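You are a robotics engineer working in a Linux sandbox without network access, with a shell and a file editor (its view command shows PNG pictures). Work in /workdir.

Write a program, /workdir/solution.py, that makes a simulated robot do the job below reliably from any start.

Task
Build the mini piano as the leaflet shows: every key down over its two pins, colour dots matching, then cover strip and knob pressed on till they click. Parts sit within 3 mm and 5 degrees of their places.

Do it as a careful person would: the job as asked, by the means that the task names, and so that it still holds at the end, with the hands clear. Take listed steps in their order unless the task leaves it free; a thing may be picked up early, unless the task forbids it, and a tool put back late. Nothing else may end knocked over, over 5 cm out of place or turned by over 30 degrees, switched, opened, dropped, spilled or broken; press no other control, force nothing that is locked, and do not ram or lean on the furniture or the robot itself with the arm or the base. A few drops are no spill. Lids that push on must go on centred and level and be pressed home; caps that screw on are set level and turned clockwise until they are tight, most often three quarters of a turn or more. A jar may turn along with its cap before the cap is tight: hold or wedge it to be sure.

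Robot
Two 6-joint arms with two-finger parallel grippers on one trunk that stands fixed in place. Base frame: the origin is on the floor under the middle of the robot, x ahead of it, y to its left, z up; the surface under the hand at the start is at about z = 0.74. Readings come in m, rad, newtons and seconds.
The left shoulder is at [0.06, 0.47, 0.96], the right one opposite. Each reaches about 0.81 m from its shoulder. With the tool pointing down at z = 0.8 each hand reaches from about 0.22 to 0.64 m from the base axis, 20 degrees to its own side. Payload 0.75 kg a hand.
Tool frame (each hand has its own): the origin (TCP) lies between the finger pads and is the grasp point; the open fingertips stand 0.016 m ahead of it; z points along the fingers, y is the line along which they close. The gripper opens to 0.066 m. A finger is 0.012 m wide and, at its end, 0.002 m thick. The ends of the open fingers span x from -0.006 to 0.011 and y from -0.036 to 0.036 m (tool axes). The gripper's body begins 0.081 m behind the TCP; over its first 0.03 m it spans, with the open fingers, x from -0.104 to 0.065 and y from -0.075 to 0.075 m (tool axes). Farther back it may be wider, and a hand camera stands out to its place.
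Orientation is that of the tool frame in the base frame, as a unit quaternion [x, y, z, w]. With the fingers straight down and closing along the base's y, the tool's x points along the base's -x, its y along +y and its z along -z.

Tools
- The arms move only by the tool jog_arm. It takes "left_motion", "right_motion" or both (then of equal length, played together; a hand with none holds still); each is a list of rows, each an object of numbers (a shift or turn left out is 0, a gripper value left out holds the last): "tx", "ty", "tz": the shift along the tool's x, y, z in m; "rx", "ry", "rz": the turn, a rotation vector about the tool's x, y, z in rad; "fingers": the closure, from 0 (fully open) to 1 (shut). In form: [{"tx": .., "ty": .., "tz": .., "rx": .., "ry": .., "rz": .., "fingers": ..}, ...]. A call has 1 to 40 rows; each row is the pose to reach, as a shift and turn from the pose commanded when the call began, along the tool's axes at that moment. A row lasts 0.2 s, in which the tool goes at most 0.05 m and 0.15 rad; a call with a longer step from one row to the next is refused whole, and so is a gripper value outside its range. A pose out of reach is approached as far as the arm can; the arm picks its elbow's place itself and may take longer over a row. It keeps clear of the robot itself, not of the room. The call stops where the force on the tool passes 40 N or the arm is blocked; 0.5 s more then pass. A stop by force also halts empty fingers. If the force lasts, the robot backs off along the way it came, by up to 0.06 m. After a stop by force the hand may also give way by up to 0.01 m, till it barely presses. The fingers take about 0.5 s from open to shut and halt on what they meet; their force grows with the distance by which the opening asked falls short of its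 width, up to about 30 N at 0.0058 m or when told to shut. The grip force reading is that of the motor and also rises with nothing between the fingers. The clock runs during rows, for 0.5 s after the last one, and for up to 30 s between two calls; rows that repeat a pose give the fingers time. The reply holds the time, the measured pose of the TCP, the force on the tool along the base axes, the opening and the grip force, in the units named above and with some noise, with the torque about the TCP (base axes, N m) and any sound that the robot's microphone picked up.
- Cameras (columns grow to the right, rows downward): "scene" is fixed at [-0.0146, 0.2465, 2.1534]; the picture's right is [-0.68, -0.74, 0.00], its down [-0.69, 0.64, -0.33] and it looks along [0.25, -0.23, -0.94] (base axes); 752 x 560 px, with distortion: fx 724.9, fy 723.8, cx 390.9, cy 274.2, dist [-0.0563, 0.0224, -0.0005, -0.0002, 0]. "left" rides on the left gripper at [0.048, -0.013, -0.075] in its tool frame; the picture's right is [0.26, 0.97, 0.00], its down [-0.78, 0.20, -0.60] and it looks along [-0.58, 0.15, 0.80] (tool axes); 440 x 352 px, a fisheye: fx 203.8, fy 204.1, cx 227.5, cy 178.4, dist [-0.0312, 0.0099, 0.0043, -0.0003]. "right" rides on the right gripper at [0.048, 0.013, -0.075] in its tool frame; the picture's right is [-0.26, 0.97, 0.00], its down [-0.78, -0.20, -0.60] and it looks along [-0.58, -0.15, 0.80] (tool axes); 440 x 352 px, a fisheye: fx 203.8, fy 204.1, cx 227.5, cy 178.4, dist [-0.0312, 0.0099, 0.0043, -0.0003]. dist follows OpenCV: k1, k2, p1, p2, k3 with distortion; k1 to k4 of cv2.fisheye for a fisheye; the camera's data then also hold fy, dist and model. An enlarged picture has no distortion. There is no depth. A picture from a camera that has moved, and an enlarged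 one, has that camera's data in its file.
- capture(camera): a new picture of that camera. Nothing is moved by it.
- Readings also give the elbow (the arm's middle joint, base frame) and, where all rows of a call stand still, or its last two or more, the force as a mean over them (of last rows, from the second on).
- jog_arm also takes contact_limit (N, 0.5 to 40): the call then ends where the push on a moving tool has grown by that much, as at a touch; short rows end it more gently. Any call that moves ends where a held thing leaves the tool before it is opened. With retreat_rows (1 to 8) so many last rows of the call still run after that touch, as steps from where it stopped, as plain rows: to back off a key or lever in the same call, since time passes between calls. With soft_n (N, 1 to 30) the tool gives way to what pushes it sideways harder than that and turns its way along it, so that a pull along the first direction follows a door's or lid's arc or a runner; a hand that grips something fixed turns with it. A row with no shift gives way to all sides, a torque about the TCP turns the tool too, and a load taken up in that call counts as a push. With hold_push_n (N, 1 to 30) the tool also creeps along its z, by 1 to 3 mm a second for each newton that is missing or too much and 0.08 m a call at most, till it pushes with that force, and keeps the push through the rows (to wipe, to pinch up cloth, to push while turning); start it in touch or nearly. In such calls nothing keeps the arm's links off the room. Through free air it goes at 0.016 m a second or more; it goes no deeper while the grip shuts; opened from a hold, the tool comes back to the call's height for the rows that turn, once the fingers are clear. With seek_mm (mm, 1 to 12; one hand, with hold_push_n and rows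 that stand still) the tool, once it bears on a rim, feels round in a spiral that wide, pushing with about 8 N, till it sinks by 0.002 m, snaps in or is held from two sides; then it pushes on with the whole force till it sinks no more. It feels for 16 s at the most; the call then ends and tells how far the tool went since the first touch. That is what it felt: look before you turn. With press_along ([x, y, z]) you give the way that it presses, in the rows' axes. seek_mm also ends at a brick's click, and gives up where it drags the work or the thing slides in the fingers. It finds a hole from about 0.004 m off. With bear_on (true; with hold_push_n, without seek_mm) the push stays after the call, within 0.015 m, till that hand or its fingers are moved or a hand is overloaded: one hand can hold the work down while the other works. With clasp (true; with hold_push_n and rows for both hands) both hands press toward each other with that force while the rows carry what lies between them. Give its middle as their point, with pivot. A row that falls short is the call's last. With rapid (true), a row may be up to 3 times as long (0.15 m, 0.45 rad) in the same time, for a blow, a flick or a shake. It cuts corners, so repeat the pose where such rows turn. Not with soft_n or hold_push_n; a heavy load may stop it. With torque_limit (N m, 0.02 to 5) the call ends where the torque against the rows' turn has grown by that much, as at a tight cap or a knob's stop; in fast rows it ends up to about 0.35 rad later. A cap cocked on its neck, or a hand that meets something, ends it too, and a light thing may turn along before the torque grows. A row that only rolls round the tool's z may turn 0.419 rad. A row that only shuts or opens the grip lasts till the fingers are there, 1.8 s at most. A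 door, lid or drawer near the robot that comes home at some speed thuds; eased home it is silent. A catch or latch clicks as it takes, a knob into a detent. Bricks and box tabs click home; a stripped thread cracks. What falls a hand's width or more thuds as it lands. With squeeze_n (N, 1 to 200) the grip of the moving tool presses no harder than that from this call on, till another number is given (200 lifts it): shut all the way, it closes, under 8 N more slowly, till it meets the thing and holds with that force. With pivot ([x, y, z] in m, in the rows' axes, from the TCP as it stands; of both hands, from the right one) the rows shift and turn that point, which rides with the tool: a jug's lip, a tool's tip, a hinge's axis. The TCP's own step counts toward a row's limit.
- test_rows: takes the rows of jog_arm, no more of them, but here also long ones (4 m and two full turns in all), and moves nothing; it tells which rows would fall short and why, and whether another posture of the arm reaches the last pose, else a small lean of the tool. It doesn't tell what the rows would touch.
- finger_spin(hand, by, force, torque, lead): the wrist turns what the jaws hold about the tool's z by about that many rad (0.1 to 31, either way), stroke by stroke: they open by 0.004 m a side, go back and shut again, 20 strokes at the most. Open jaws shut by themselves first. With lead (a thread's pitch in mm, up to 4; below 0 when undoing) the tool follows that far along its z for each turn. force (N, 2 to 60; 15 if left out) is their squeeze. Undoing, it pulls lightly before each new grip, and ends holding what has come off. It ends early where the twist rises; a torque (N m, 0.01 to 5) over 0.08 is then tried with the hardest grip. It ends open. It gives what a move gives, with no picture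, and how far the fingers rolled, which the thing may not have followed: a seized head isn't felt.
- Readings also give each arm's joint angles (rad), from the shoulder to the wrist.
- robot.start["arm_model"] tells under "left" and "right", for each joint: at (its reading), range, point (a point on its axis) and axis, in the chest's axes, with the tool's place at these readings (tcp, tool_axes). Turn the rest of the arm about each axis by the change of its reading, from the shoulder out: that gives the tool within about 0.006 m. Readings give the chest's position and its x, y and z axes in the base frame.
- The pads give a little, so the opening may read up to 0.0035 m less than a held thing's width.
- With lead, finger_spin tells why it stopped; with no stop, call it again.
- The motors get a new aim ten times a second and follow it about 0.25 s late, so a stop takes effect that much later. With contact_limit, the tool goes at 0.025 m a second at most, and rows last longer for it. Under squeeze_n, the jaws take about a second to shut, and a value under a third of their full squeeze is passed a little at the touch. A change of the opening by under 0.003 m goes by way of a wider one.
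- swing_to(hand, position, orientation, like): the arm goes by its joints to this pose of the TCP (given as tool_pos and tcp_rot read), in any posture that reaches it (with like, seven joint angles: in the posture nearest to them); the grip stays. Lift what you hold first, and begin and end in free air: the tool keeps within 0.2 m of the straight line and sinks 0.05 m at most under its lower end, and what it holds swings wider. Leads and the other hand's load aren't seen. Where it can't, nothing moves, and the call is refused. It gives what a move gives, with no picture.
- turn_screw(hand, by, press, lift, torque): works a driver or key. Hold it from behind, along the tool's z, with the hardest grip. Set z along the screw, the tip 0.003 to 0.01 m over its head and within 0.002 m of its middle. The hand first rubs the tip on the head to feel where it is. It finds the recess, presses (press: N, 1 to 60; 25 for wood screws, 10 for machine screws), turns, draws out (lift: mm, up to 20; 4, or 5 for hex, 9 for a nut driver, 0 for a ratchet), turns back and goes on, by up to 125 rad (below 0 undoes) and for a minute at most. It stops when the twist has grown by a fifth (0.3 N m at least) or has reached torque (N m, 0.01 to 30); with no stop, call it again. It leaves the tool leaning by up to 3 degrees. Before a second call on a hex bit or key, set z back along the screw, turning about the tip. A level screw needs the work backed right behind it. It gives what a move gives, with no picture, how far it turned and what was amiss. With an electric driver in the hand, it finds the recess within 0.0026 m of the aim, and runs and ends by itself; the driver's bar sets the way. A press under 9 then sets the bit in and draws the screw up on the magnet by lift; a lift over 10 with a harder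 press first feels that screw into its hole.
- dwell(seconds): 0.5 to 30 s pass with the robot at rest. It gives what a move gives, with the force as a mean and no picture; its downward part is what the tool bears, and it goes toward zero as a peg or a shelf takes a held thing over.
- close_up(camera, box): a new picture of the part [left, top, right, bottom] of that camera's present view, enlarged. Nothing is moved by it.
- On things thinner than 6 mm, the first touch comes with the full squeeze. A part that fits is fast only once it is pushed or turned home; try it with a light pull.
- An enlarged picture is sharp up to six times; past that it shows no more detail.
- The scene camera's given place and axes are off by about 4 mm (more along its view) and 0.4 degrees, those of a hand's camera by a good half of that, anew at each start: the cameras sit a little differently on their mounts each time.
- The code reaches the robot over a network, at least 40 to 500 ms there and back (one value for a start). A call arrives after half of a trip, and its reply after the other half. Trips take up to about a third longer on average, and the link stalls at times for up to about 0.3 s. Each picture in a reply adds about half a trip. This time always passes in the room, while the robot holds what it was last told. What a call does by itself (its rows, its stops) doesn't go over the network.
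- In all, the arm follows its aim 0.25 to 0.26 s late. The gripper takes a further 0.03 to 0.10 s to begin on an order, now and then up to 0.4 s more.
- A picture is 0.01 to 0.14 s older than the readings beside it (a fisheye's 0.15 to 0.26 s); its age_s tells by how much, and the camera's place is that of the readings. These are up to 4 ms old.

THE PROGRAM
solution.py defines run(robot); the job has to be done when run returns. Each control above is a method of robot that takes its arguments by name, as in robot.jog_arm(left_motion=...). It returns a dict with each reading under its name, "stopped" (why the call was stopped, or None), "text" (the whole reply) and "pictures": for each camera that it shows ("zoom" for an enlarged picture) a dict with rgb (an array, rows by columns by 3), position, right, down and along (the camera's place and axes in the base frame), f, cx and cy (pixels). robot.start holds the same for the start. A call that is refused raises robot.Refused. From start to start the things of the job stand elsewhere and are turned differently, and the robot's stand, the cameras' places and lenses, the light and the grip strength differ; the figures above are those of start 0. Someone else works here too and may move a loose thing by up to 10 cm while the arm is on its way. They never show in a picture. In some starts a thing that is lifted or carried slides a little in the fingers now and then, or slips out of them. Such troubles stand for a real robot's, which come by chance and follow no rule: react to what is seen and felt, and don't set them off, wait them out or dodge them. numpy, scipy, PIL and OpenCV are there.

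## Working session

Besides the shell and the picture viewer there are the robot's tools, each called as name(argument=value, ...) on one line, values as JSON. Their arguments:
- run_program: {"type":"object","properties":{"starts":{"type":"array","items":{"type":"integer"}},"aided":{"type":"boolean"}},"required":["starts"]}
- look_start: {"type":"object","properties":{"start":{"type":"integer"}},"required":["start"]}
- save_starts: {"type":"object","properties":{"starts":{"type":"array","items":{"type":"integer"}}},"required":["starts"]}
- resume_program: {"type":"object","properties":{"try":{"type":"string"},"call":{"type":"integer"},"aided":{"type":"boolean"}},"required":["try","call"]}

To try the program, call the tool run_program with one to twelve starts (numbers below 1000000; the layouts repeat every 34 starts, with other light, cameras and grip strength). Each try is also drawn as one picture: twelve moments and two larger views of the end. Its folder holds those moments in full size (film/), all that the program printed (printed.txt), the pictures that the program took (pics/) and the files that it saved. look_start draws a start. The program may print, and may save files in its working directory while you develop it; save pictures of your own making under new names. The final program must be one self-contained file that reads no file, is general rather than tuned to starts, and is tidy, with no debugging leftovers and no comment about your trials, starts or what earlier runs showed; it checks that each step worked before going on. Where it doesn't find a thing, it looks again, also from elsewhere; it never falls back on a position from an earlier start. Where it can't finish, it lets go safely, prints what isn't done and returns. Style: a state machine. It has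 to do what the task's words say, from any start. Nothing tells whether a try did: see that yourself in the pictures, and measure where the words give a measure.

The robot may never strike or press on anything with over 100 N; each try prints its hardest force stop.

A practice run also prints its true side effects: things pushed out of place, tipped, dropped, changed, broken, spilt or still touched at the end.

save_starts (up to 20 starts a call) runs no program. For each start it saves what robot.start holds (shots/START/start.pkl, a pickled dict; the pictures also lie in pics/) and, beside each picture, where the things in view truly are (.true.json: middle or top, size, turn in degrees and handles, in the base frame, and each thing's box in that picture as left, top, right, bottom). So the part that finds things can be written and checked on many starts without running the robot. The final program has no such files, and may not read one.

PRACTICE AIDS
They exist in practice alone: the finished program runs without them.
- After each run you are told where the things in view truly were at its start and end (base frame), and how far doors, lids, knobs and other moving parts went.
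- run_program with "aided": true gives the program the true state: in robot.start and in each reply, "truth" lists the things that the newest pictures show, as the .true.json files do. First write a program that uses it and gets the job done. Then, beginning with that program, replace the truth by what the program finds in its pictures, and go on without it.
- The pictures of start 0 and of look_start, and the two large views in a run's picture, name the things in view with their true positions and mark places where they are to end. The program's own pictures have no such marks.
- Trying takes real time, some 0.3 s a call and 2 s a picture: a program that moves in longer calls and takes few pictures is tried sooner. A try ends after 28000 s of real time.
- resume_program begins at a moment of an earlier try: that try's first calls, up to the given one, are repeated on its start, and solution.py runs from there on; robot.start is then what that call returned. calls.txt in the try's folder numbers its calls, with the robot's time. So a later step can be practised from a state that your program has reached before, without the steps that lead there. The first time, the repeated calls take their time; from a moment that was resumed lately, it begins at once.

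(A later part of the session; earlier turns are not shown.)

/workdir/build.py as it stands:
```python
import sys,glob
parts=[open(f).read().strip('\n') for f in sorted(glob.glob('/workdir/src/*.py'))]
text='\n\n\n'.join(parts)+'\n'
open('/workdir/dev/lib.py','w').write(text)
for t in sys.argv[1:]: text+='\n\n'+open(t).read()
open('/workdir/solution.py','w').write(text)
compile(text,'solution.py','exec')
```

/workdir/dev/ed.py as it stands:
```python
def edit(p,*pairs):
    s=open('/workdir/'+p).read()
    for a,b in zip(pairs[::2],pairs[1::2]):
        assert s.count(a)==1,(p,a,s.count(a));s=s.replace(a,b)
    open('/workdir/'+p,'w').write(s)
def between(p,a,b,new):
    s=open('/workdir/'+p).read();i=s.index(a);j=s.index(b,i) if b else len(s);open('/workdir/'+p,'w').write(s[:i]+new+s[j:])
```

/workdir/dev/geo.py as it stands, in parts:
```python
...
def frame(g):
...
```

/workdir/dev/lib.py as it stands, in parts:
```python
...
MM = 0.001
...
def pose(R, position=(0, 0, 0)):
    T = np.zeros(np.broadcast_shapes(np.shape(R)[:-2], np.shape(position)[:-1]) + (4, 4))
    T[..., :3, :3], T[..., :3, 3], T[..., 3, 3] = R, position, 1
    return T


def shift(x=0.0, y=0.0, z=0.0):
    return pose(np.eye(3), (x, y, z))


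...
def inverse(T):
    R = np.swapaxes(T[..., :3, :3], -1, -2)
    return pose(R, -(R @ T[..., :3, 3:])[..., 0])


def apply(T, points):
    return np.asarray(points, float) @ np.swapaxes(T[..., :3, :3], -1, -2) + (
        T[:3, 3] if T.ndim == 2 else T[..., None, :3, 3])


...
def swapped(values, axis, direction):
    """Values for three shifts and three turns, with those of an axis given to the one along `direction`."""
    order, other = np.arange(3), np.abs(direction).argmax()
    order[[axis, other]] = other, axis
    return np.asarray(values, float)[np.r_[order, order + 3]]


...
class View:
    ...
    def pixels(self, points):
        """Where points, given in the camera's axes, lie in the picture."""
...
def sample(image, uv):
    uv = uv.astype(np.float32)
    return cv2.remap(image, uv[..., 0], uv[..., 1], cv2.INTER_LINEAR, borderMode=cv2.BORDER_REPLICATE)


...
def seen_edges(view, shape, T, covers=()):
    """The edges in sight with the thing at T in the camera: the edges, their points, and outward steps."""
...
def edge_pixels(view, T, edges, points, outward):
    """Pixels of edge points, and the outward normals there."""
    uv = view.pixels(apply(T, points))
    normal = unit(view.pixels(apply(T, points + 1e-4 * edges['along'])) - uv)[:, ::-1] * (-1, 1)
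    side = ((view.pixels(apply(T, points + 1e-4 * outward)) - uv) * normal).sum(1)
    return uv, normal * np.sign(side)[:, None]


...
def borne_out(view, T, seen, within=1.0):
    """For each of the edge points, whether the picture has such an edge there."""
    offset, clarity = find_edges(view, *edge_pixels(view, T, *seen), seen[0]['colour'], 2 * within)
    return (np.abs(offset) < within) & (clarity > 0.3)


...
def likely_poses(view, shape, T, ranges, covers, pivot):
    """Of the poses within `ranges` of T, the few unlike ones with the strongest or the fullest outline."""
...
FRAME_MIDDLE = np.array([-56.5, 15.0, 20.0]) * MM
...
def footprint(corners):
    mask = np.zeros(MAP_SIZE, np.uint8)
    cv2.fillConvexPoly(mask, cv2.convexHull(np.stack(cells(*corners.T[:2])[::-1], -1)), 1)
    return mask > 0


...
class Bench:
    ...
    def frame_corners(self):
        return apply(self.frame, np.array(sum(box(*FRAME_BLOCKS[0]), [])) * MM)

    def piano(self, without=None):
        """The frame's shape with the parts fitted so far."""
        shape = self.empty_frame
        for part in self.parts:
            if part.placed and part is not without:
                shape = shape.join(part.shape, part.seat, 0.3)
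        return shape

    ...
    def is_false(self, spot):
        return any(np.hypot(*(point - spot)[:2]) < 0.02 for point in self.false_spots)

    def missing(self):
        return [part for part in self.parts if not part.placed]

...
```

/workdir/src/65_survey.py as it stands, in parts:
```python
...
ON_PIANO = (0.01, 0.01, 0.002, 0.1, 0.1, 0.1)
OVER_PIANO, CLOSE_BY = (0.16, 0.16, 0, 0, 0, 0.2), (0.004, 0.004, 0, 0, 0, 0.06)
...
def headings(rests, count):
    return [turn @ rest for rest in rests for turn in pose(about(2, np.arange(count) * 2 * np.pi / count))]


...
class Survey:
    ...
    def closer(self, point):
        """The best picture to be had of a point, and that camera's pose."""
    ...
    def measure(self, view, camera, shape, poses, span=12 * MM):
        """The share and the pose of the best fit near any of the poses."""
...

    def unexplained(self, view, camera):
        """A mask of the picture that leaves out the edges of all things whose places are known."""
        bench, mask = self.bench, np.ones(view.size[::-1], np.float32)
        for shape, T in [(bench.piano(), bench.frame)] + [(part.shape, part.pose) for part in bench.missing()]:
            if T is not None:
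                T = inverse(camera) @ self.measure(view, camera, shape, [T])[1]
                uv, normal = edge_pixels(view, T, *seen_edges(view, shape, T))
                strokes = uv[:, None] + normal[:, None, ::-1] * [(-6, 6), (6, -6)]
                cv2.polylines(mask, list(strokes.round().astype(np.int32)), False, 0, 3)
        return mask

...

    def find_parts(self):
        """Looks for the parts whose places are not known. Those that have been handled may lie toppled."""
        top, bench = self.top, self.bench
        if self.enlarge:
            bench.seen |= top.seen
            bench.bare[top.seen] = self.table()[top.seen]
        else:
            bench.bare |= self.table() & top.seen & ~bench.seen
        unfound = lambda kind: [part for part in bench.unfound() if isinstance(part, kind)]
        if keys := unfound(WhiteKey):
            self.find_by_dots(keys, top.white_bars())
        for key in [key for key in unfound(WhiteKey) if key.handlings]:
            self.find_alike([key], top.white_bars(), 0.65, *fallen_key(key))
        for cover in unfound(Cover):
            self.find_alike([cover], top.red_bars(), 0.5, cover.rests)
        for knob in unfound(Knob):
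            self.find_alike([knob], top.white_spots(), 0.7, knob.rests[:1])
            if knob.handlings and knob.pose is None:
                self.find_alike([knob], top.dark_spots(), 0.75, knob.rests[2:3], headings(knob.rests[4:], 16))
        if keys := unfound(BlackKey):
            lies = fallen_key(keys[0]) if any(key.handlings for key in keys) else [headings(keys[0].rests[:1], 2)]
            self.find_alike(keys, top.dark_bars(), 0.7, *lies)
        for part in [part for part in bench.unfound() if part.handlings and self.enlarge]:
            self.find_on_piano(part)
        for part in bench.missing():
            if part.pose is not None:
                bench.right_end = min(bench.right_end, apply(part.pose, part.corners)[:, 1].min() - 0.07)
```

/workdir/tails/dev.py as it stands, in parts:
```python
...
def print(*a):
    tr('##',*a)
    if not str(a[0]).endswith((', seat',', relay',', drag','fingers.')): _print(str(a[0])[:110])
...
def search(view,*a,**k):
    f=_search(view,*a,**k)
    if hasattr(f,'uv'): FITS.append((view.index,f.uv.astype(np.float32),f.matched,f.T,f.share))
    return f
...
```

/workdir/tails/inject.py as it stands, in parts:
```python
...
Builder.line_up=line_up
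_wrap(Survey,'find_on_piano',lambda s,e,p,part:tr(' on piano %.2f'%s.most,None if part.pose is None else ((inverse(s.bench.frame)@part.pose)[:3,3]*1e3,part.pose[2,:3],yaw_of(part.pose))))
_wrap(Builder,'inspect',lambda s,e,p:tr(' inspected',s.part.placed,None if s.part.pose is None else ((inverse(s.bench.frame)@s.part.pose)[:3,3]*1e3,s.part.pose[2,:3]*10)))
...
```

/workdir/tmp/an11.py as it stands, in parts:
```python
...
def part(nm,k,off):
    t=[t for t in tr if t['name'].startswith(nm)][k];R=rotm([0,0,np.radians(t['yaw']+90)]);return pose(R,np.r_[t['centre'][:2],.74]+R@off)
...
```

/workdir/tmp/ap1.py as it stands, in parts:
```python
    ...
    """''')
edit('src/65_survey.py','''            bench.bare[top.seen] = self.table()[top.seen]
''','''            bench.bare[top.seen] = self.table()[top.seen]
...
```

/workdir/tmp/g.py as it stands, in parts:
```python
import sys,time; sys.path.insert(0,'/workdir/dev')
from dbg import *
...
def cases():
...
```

View /workdir/tmp/a.png

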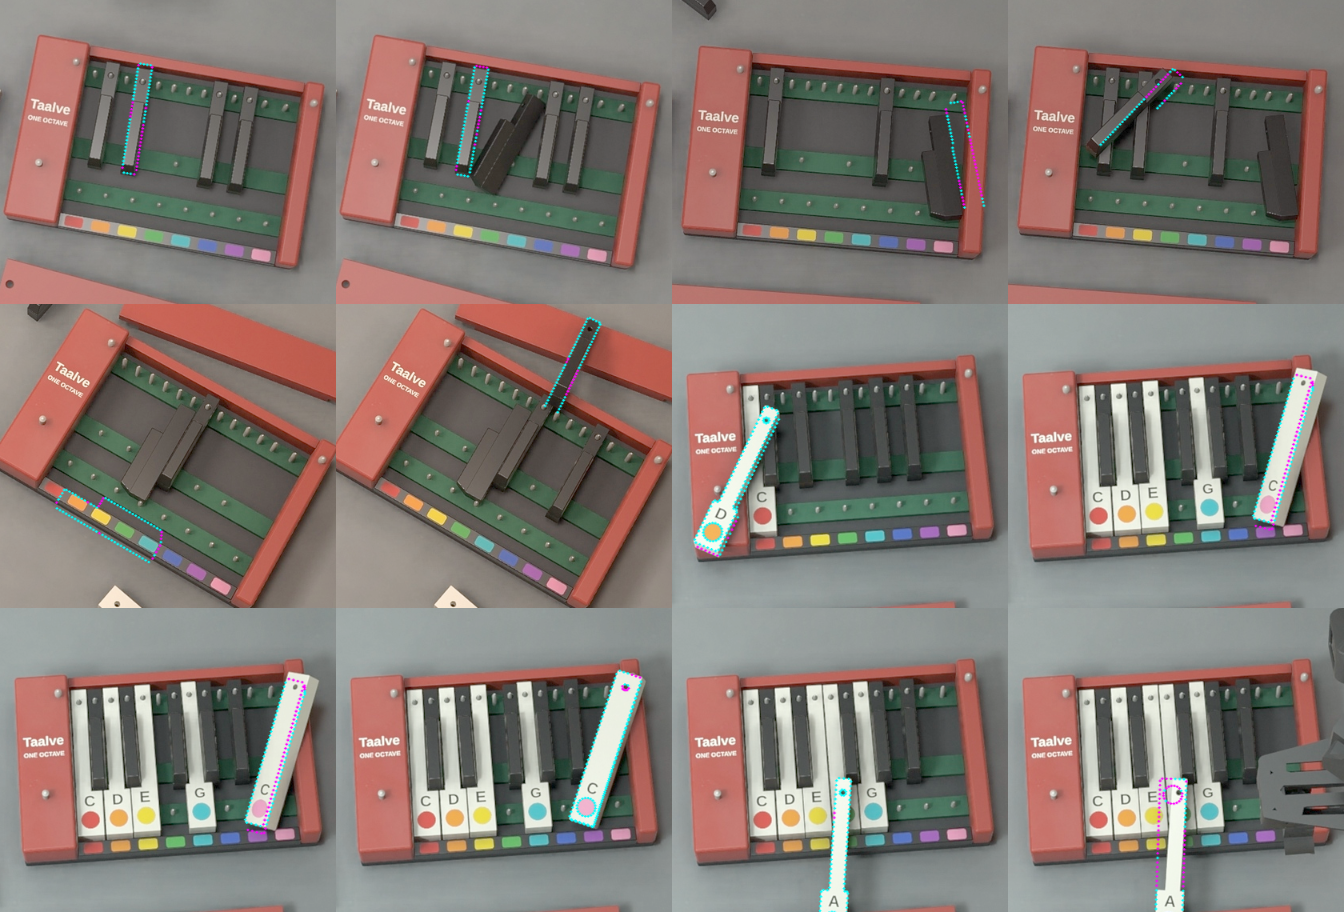

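```bash
cd /workdir; cat src/30_shapes.py src/20_camera.py
```

```text
# ---------------------------------------------------------------- outline models

EDGE = np.dtype([('point', float, 3), ('along', float, 3), ('face', float, 3), ('beyond', float, 3),
                 ('colour', float, 3), ('radius', float), ('least', float), ('noise', float),
                 ('matte', bool), ('trust', float)])
BRIGHT = np.ones(3) / 3
RED = np.array([1.0, -0.7, -0.3])
FELT = np.array([-1.6, 2.0, -0.4])
STEEL = np.array([1.0, -0.2, 0.3])
ANY = np.zeros(3)


class Shape:
    """Edge points and convex solids of a thing. Its methods take millimetres.

    An edge runs anticlockwise round its face. It is used where that face looks at the camera,
    by a cosine of `least`, and the face beyond it does not or, on a `matte` thing, is less lit.
    `colour` weighs the change of red, green and blue from outside to inside (ANY takes every change);
    `radius` rounds the edge.
    `noise` is the error, in pixels, to be expected where an edge is found.
    """

    def __init__(self, noise=0.6):
        self.edges, self.solids, self.noise = np.zeros(0, EDGE), [], noise

    def add(self, points, along, colour, face=0, beyond=0, radius=0, least=0.25, matte=False):
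        new = np.zeros(len(points), EDGE)
        values = points * MM, along, face, beyond, colour, radius * MM, least, self.noise, matte, 1
        for name, value in zip(EDGE.names, values):
            new[name] = value
        self.edges = np.concatenate([self.edges, new])

    def line(self, a, b, colour, step=5, **kind):
        a, b = np.array(a, float), np.array(b, float)
        count = max(2, round(np.linalg.norm(b - a) / step))
        self.add(a + (b - a) * (np.arange(count)[:, None] + 0.5) / count, unit(b - a), colour, **kind)

    def top(self, corners, colour, step):
        for a, b in zip(corners, np.roll(corners, -1, 0)):
            if np.linalg.norm(b - a) > 3:
                self.line(a, b, colour, step, face=UP)

    def ring(self, centre, radius, colour, count):
        R = about(2, (np.arange(count) + 0.5) * 2 * np.pi / count)
        self.add(centre + radius * R[..., 0], R[..., 1], colour, face=UP)

    def rod(self, x, y, low, high, radius, colour, step=3):
        self.line((x, y, low), (x, y, high), colour, step, radius=radius)
        self.line((x, y, high), (x, y, low), colour, step, radius=radius)

    def solid(self, corners):
        self.solids.append(np.unique(ConvexHull(np.array(corners) * MM).equations.round(7), axis=0))

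    def prism(self, low, high, colour, step, floor=True, **kind):
        """The edges between two level outlines."""
        faces = [high] + [[low[i - 1], low[i], high[i], high[i - 1]] for i in range(len(low))]
        normals = {}
        for face in faces + [low[::-1]] * floor:
            normal = unit(np.cross(face, np.roll(face, -1, 0)).sum(0).astype(float))
            normals.update({(face[i - 1], face[i]): normal for i in range(len(face))})
        for (a, b), normal in normals.items():
            if (b, a) in normals:
                self.line(a, b, colour, step, face=normal, beyond=normals[b, a], **kind)

    def block(self, low, high, *edges, **kind):
        self.prism(low, high, *edges, **kind)
        self.solid(low + high)

    def join(self, other, T, trust=1.0):
        """A new shape: this one, and another at pose T."""
        edges = other.edges.copy()
        edges['point'] = apply(T, edges['point'])
        for name in ('along', 'face', 'beyond'):
            edges[name] = edges[name] @ T[:3, :3].T
        edges['trust'] *= trust
        both = Shape()
        both.edges = np.concatenate([self.edges, edges])
        both.solids = self.solids + other.solids_at(T)
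        return both

    def solids_at(self, T):
        back = inverse(T)
        return [planes @ back for planes in self.solids]


def rectangle(x0, x1, y0, y1, z):
    return [(x0, y0, z), (x1, y0, z), (x1, y1, z), (x0, y1, z)]


def box(x0, x1, y0, y1, z0, z1):
    return rectangle(x0, x1, y0, y1, z0), rectangle(x0, x1, y0, y1, z1)


# The frame's axes: x from the key fronts to the rear pins (x = 0), y toward the knob, z from the table.
DOTS = {'red': (180, 55, 50), 'orange': (225, 128, 52), 'yellow': (225, 190, 48), 'green': (68, 140, 68),
        'teal': (58, 152, 152), 'blue': (58, 75, 155), 'purple': (130, 65, 148), 'pink': (210, 112, 138)}
KEY_WHITE = np.array([232, 226, 212])
HUES = unit(np.array([np.subtract(rgb, np.mean(rgb)) for rgb in DOTS.values()]))
HEAD_Y = 82.25 - 23.5 * np.arange(8)
SLOT_WIDTH = np.array([70.5 / 5] * 5 + [94 / 7] * 7 + [23.5])
SLOT_Y = 94 - np.cumsum(SLOT_WIDTH) + SLOT_WIDTH / 2
WHITE_SLOTS, BLACK_SLOTS = [0, 2, 4, 5, 7, 9, 11, 12], [1, 3, 6, 8, 10]
RAIL_Z, CHEEK_Z, KEY_HEIGHT, KEY_GAP = 19.6, 46.0, 16.0, 1.2
STUDS, SHAFT = [(4, 104), (4, -104)], (-89, 119)
COVER_LIP = 9.0


def frame_shape():
    shape = Shape()
    for y, hue in zip(HEAD_Y, HUES):
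        for side in (1, -1):
            x, edge = -130.8 + side * 4.5, y + side * 8
            shape.line((x, y - side * 5.5, 25.3), (x, y + side * 5.5, 25.3), hue, 3, face=UP)
            shape.line((-130.8 + side * 2.5, edge, 25.3), (-130.8 - side * 2.5, edge, 25.3), hue, 2, face=UP)
    for x in (0, -65, -103):
        for side in (1, -1):
            shape.line((x + side * 8.9, -side * 90, RAIL_Z), (x + side * 8.9, side * 90, RAIL_Z),
                       FELT, 9, face=UP, beyond=(side, 0, 0))
    for y0, y1 in ((95.8, 141.9), (-111.8, -95.8)):
        shape.block(*box(-134.2, 21.2, y0 + 2.7, y1 - 2.7, 15, CHEEK_Z - 2.7), RED, 6, False, radius=2.7)
        shape.solid(sum(box(-136.4, 23.4, y0 + 0.5, y1 - 0.5, 0, CHEEK_Z - 0.5), []))
    for x, side in ((24, 1), (15.1, -1)):
        shape.line((x, -side * 92, 35.5), (x, side * 92, 35.5), RED, 8, face=UP, beyond=(side, 0, 0))
    shape.solid(sum(box(15.1, 24, -96, 96, 0, 35.5), []))
    shape.solid(sum(box(-135.8, -125.8, -96, 96, 0, 25.1), []))
    for y in SLOT_Y:
        shape.rod(0, y, RAIL_Z + 2, RAIL_Z + 12, 1.93, STEEL)
    for x, y in [(-65, y) for y in SLOT_Y[BLACK_SLOTS]] + [(-103, y) for y in HEAD_Y]:
        shape.rod(x, y, RAIL_Z + 1, RAIL_Z + 4, 1.93, STEEL)
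    for x, y in STUDS + [SHAFT]:
        shape.rod(x, y, CHEEK_Z + 1, CHEEK_Z + 6, 2.95, -RED, 1.7)
    return shape


def head_offset(index):
    return HEAD_Y[index] - SLOT_Y[WHITE_SLOTS[index]]


def white_shape(index):
    """A white key; its origin lies under the rear hole."""
    shape, middle = Shape(0.9), head_offset(index)
    tail, head = (SLOT_WIDTH[WHITE_SLOTS[index]] - KEY_GAP) / 2, (23.5 - KEY_GAP) / 2
    corners = np.array([(-123, middle - head), (-83.1, middle - head), (-83.1, -tail), (12, -tail),
                        (12, tail), (-83.1, tail), (-83.1, middle + head), (-123, middle + head)])
    corners = corners[np.sum(np.linalg.norm(corners[:, None] - corners, axis=-1) < 1, 1) == 1]
    shape.prism(*([(x, y, z) for x, y in corners] for z in (0, KEY_HEIGHT)), BRIGHT, 4, least=0.03, matte=True)
    shape.ring((-109, middle, KEY_HEIGHT), 8, HUES[index] - BRIGHT / 2, 20)
    shape.ring((0, 0, KEY_HEIGHT), 2.55, -BRIGHT, 8)
    shape.solid(sum(box(-123, -83.1, middle - head, middle + head, 0, KEY_HEIGHT), []))
    shape.solid(sum(box(-83.1, 12, -tail, tail, 0, KEY_HEIGHT), []))
    return shape


def black_shape():
    """A black key; its origin lies under the rear hole. Its gloss may be darker or brighter than the ground."""
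    shape, cap = Shape(1.8), rectangle(-77, -20.4, -4.95, 4.95, 27)
    shape.block(*box(-82, 12, -6, 6, 0, KEY_HEIGHT), ANY, 3, least=0.03)
    shape.edges = shape.edges[(shape.edges['beyond'] @ UP < 0.9) | (shape.edges['point'][:, 0] > -20.4 * MM)]
    shape.block(rectangle(-82, -20.4, -6, 6, KEY_HEIGHT), cap, ANY, 3, False, least=0.03)
    shape.top(cap, ANY, 4)
    shape.top(rectangle(-30, 12, -6, 6, KEY_HEIGHT), ANY, 3)
    shape.ring((0, 0, KEY_HEIGHT), 2.7, -BRIGHT, 12)
    return shape


def cover_shape():
    shape = Shape(1.2)
    shape.top(rectangle(-112, 112, -21, 21, 18), ANY, 3.5)
    for side in (1, -1):
        shape.line((90 * side, 21 * side, 0), (-90 * side, 21 * side, 0), RED, 8, face=(0, side, 0))
        shape.ring((104 * side, 0, 18), 3.3, -BRIGHT, 14)
    shape.solid(sum(box(-112, 112, -21, 21, COVER_LIP, 18), []))
    shape.solid(sum(box(-94, 94, -21, 21, 0, COVER_LIP), []))
    return shape


def knob_shape():
    shape = Shape(1.0)
    shape.ring((0, 0, 18), 7.9, BRIGHT, 32)
    shape.rod(0, 0, 2, 14, 10.8, -BRIGHT, 1.5)
    outward, onward, _ = np.moveaxis(about(2, (np.arange(32) + 0.5) * np.pi / 16), -1, 0)
    shape.add(10.8 * outward, -onward, -BRIGHT, face=-UP)
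    for z, end in ((0, -1), (17, 1)):
        shape.add(10.8 * outward + z * UP, -end * onward, -BRIGHT, face=outward, beyond=end * UP, least=0.8)
    shape.solid([(10.3 * np.cos(a), 10.3 * np.sin(a), z) for a in np.arange(8) * np.pi / 4 for z in (0, 17)])
    return shape


def fingertip_shape(opening):
    """The fingertips' silhouettes, as the hand's own camera sees them."""
    shape, half = Shape(), opening / 2 / MM
    for side in (1, -1):
        for ends in (((-12, half + 1.9, -20), (-5.2, half, 0)), ((-5.2, half, 0), (5.2, half, 0)),
                     ((5.2, half + 0.8, 0), (9.2, half + 10.2, -20))):
            shape.line(*(np.array(ends) * (1, side, 1))[::-side], -BRIGHT, 1.2)
    return shape


def finger_shape(opening):
    """Solids that hold the fingers."""
    shape, half = Shape(), opening / 2 / MM
    for side in (1, -1):
        for sections in (((-5.7, 5.7, -0.2, 1.8, 0.3), (-19, 14, 2, 20, -38)),
                         ((-18, 13, 2, 20, -36), (-24, 22, 4.5, 28, -49), (-38, 25, 7, 40, -68),
                          (-38, 25, 9, 60, -90))):
            shape.solid([(x, side * (half + y), z) for section in sections for x, y, z in rectangle(*section)])
    return shape
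# ---------------------------------------------------------------- pictures

class View:
    """A picture with its lens; `T` is the camera's pose as the robot gives it."""

    def __init__(self, picture):
        self.picture, self.rgb = picture, np.asarray(picture['rgb'])
        self.size = np.array(self.rgb.shape[1::-1])
        self.f = np.array([picture['f'], picture.get('fy', picture['f'])])
        self.centre = np.array([picture['cx'], picture['cy']]) - 0.5
        self.lens, self.dist = picture.get('model'), picture.get('dist')
        U, _, V = np.linalg.svd(np.c_[picture['right'], picture['down'], picture['along']])
        self.T = pose(U @ V, picture['position'])
        self.smooth = cv2.GaussianBlur(self.rgb.astype(np.float32), (0, 0), 0.7)
        blurred = cv2.GaussianBlur(self.smooth, (0, 0), 1.3)
        self.evened = blurred / (blurred.max(2, keepdims=True) / 2 + 40)

    def pixels(self, points):
        """Where points, given in the camera's axes, lie in the picture."""
        xy, z, k = points[..., :2], points[..., 2:], self.dist
        if self.lens == 'fisheye':
            r = np.linalg.norm(xy, axis=-1, keepdims=True) + 1e-12
            angle = np.arctan2(r, z)
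            return self.centre + self.f * xy / r * angle * np.polyval([*k[3::-1], 1], angle ** 2)
        xy = xy / np.maximum(z, 1e-4)
        if self.dist is not None:
            r2 = (xy ** 2).sum(-1, keepdims=True)
            p = np.array([k[3], k[2]])
            xy = xy * (np.polyval([k[4], k[1], k[0], 1], r2) + 2 * (xy @ p)[..., None]) + p * r2
        return self.centre + self.f * xy

    def shows(self, uv, margin=3):
        inside = np.all((uv > margin) & (uv < self.size - 1 - margin), -1)
        if self.lens == 'fisheye':
            inside &= np.linalg.norm(uv - self.centre, axis=-1) < 1.06 * self.f[0] - margin
        return inside


def sample(image, uv):
    uv = uv.astype(np.float32)
    return cv2.remap(image, uv[..., 0], uv[..., 1], cv2.INTER_LINEAR, borderMode=cv2.BORDER_REPLICATE)
```

```bash
cd /workdir; cat > tmp/e.py <<'EOF'
import sys; sys.path.insert(0,'/workdir/dev')
from ed import *
between('src/65_survey.py','    def unexplained(self','    def find_parts(self):','''    def novelty(self, view, camera):
        """A measure for outlines: the share that is borne out, but by no known part, nor by the empty frame."""
        bench, unknown = self.bench, np.ones(view.size[::-1], np.float32)
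        known = [(part.shape, part.pose) for part in bench.missing() if part.pose is not None]
        for shape, T in known + [(bench.piano(), bench.frame)]:
            T = inverse(camera) @ self.measure(view, camera, shape, [T])[1]
            uv, normal = edge_pixels(view, T, *seen_edges(view, shape, T))
            strokes = uv[:, None] + normal[:, None, ::-1] * [(-6, 6), (6, -6)]
            cv2.polylines(unknown, list(strokes.round().astype(np.int32)), False, 0, 3)
        first_view, to_first = bench.first_sight[0], bench.first_sight[1] @ inverse(T)

        def share(shape, T):
            seen = seen_edges(view, shape, T)
            new = borne_out(view, T, seen) & ~borne_out(first_view, to_first @ T, seen, 2)
            return np.mean(new * sample(unknown, view.pixels(apply(T, seen[1]))[None])[0])
        return share

    def find_on_piano(self, part):
        """Looks for a fallen part on or against the frame."""
        bench, middle = self.bench, self.bench.frame @ shift(*FRAME_MIDDLE)
        view, camera = self.closer(middle[:3, 3])
        novelty, on_frame, most = self.novelty(view, camera), footprint(bench.frame_corners()), 0.48
        for T in middle @ headings(part.rests[[0, 2, 4]] if isinstance(part, Knob) else part.rests[:4], 12):
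            far, near, spread = (swapped(ranges, 2, T[2, :3]) for ranges in (OVER_PIANO, CLOSE_BY, ON_PIANO))
            for guess in self.camera @ likely_poses(self.view, part.shape, inverse(self.camera) @ T, far, (), part.middle):
                if (footprint(apply(guess, part.corners)) & on_frame).any():
                    fit = search(view, part.shape, inverse(camera) @ guess, near, spread)
                    share = novelty(part.shape, fit.T) if fit.share > most else 0
                    if share > most and not bench.is_false(apply(camera @ fit.T, part.middle)):
                        most, part.pose = share, camera @ fit.T

''')
edit('tails/inject.py',"' on piano %.2f'%s.most","' on piano'")
EOF
python3 tmp/e.py; python3 build.py tails/dev.py
cat > tmp/g2.py <<'EOF'
from g import *
for tag,k,S,c,p in cases():
    if tag.endswith('105') or k==0: S.find_on_piano(p);print(tag,k,p.name,None if p.pose is None else ((inverse(S.bench.frame)@p.pose)[:3,3]*1e3,p.pose[2,:3]))
EOF
OMP_NUM_THREADS=1 python3 tmp/g2.py; bash tmp/seg.sh 026_start105 29 82 | cut -c1-150 | grep -v 'frame 0' | head -70
```

```text
026_start4 0 black key (array([-69. ,  42.9,  47.1]), array([ 0.,  0., -1.]))
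026_start119 0 black key None
026_start135 0 black key None
026_start105 0 orange key (array([-24.4,  73.8,  24.7]), array([0.1, 0. , 1. ]))
026_start105 1 pink key (array([ -7.8, -92.4,  33.9]), array([0.1, 1. , 0.1]))
026_start105 2 pink key (array([ -7.7, -92.4,  33.9]), array([0.1, 1. , 0.1]))
026_start105 3 pink key (array([ -3.2, -97.6,  36.4]), array([0.3, 0.1, 1. ]))
026_start105 6 blue key (array([-92.5,  12.8,  34.5]), array([0.2, 0. , 1. ]))
026_start105 8 pink key None
29 tips True [1.1 3 0.1 -0.6 -0 1.6]
29 cal 0.96 [-4.8 -6.1 1 0.8 -23.1 -24.5] -> [-0 0 -0 -0.2 -0.6 0]
29 cal 0.93 [-2.9 3.8 -2.5 7 10 2.2] -> [-1.6 1.4 -0.8 3 3.1 1.6]
29 cal 0.98 [-1.5 1.6 -2.2 14.9 -0.8 -8.1] -> [-0.1 0.9 -0.3 6.9 -3.2 -4.3]
29 cal 0.85 [0.1 -3.1 2.2 -8.8 -2.5 -4.5] -> [0 -2.1 1.1 -4.9 -1.4 -2.4]
29 -> choose
29 ## black key: left arm, seat
29 -> approach cost 2.4 grip [-45 0 11.2] z [4.1 -0 -9.1] x 1.0 src [282.7 133.9] goal [525.3 -22]
31 sight 0.90/144 [-2 3 -0.6 0.2 0.1 11.7] tip [3.7 0.7 63.7]
31 cal 0.90 [-2 3 -0.6 0.2 0.1 11.7] -> [-1.5 2.3 -0.7 0.6 0.2 12.2]
31 -> grasp
33 sight 0.83/146 [0.3 -0.1 0.1 0.4 -0.4 -4.4] tip [1.7 3 30.6]
35 sight 0.80/155 [0.3 -0 0.3 1.2 -0.3 -1.7] tip [1.7 0.2 -2]
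37 sight 0.81/155 [-0.4 0.2 0.1 0.6 -0.2 1.2] tip [0.9 1.5 -1]
40 load 0.79/128 [-0.3 -0.2 -0.1 -0.1 -0.2 -0.8] at [-43.8 0.2 10.2] w 11.5
40 -> line_up
44 load 0.82/128 [-0 0.1 -0.1 0.5 0.2 1.3] at [-43.8 0.1 10.3] w 11.5
44 ERR [-1 2.9 54.7 -1 2.5 54.7]
44 -> lower
46 rival 5:4 0.87:0.74 [0.1 0.3 2 0.1 -50.5 6.4]
46 load 0.74/132 [0.4 -0.1 0.2 -0.3 -0.6 -2.6] at [-44.1 0.2 10.2] w 12.2
46 ERR [-1.2 2.5 20.1 -1.2 2.7 20.4]
48 rival 11:0 0.84:0.52 [0.8 0.1 2.8 0.2 -45.9 -0.6]
48 ## The black key has slid in the fingers.
48 load 0.84/128 [0.5 0.1 2.7 0.1 -45.8 -0.9] at [-44.3 0 9.5] w 11.7
48 ERR [-0.9 1.8 24 -0.9 2.2 21.4]
50 rival 5:4 0.79:0.77 [-0.1 0.2 0.8 -0 -36.7 6.3]
50 load 0.77/128 [-0 0 -0 0.2 0.1 -0.1] at [-44.3 0 9.5] w 11.7
50 ERR [-2.7 2.9 23.1 -2.7 2.8 22.9]
52 load 0.80/128 [0 -0 0 -0 -0.1 -0.1] at [-44.3 0 9.5] w 11.7
52 ERR [1.4 -2.9 34.4 1.4 -2.6 33.3]
54 load 0.83/128 [0.2 -0.1 0.1 -0.1 -0.4 -1.5] at [-44.4 0 9.4] w 11.7
54 ERR [-2.5 2.6 20.1 -2.5 2.9 20.2]
56 rival 5:4 0.85:0.81 [0.2 0.2 2 0.2 -61.6 8.4]
56 load 0.81/128 [-0 -0 -0 0.1 0.1 0.2] at [-44.4 0 9.5] w 11.7
56 ERR [-2.1 2.7 23.9 -2.1 3.1 23.6]
58 load 0.80/128 [0 0 0 0.1 -0 0.1] at [-44.4 0 9.4] w 11.7
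58 ERR [-1.8 1.7 24.1 -1.8 2.2 23.8]
60 load 0.77/128 [-0 0 -0 -0.1 0 0.1] at [-44.4 0 9.4] w 11.7
60 ERR [-1.1 1.3 24.7 -1.1 1.2 24.1]
62 rival 26:3 0.85:0.46 [1 0.5 5.6 -0.3 -124 3.2]
62 ## The black key has slid in the fingers.
62 load 0.85/123 [1.2 0.1 5.6 -0.2 -123.9 2.5] at [-44.7 0 9.5] w 11.7
62 ERR [-0.7 2.1 21.1 -0.2 1.8 12.6]
62 ## Trouble in lower: a pose is out of the left arm's reach
63 -> set_down
65 load 0.85/123 [-0.1 -0.2 0 -0.1 -0.3 -1.5] at [-44.6 0.2 9.5] w 11.7
70 -> check_spot
71 sight 0.87/147 [-2.1 -0.1 -0.1 0.6 -0.1 6.3] tip [5.2 2.3 55.5]
71 -> choose
82 tips True [2.1 -0.1 1.3 -0.6 -0.3 1.1]
82 cal 0.89 [-5.6 8.5 1.7 46.7 -17.9 -48.3] -> [-0.1 -0.1 -0 1 -2 -0.3]
82 cal 0.90 [-1.2 -2.4 0.6 -8.6 -6.5 1.2] -> [-0.3 -0.5 0.7 -3.8 -2.6 2.4]
82 cal 0.92 [-1.6 -4.9 -1.9 -20.2 11.4 -16.9] -> [-1.7 -0.9 -0.4 -6.1 2.6 -7.2]
82 cal 0.94 [-0.2 -2.8 1 -6.7 -4.2 -4.1] -> [0 -1.6 0.8 -4.2 -2.3 -1.9]
82 -> choose
82 ## black key: right arm, seat
82 -> approach cost 1.4 grip [-45 0 11.2] z [4.1 0 -9.1] x -1.0 src [310.6 165.9] goal [525.3 -22]
```

```bash
cd /workdir; cat > tmp/e.py <<'EOF'
import sys; sys.path.insert(0,'/workdir/dev')
from ed import *
edit('src/65_survey.py','''                        most, part.pose = share, camera @ fit.T
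''','''                        most, part.pose = share, camera @ fit.T
        if part.pose is not None and np.hypot(*apply(bench.frame @ part.seat - part.pose, part.middle)[:2]) < 6 * MM:
            part.pose = bench.frame @ part.seat
''')
EOF
python3 tmp/e.py; python3 build.py tails/dev.py; export OMP_NUM_THREADS=1; python3 tmp/g2.py 2>&1 | head -1;  timeout 500 python3 tmp/smoke.py 019_start4 200 | tail -5; grep -c CRASH tmp/smoke/trace.txt; rm -rf src_run027; cp -r src src_run027
```

```text
026_start4 0 black key (array([ 0. , 44.7, 19.6]), array([0., 0., 1.]))
smoke done
0
```

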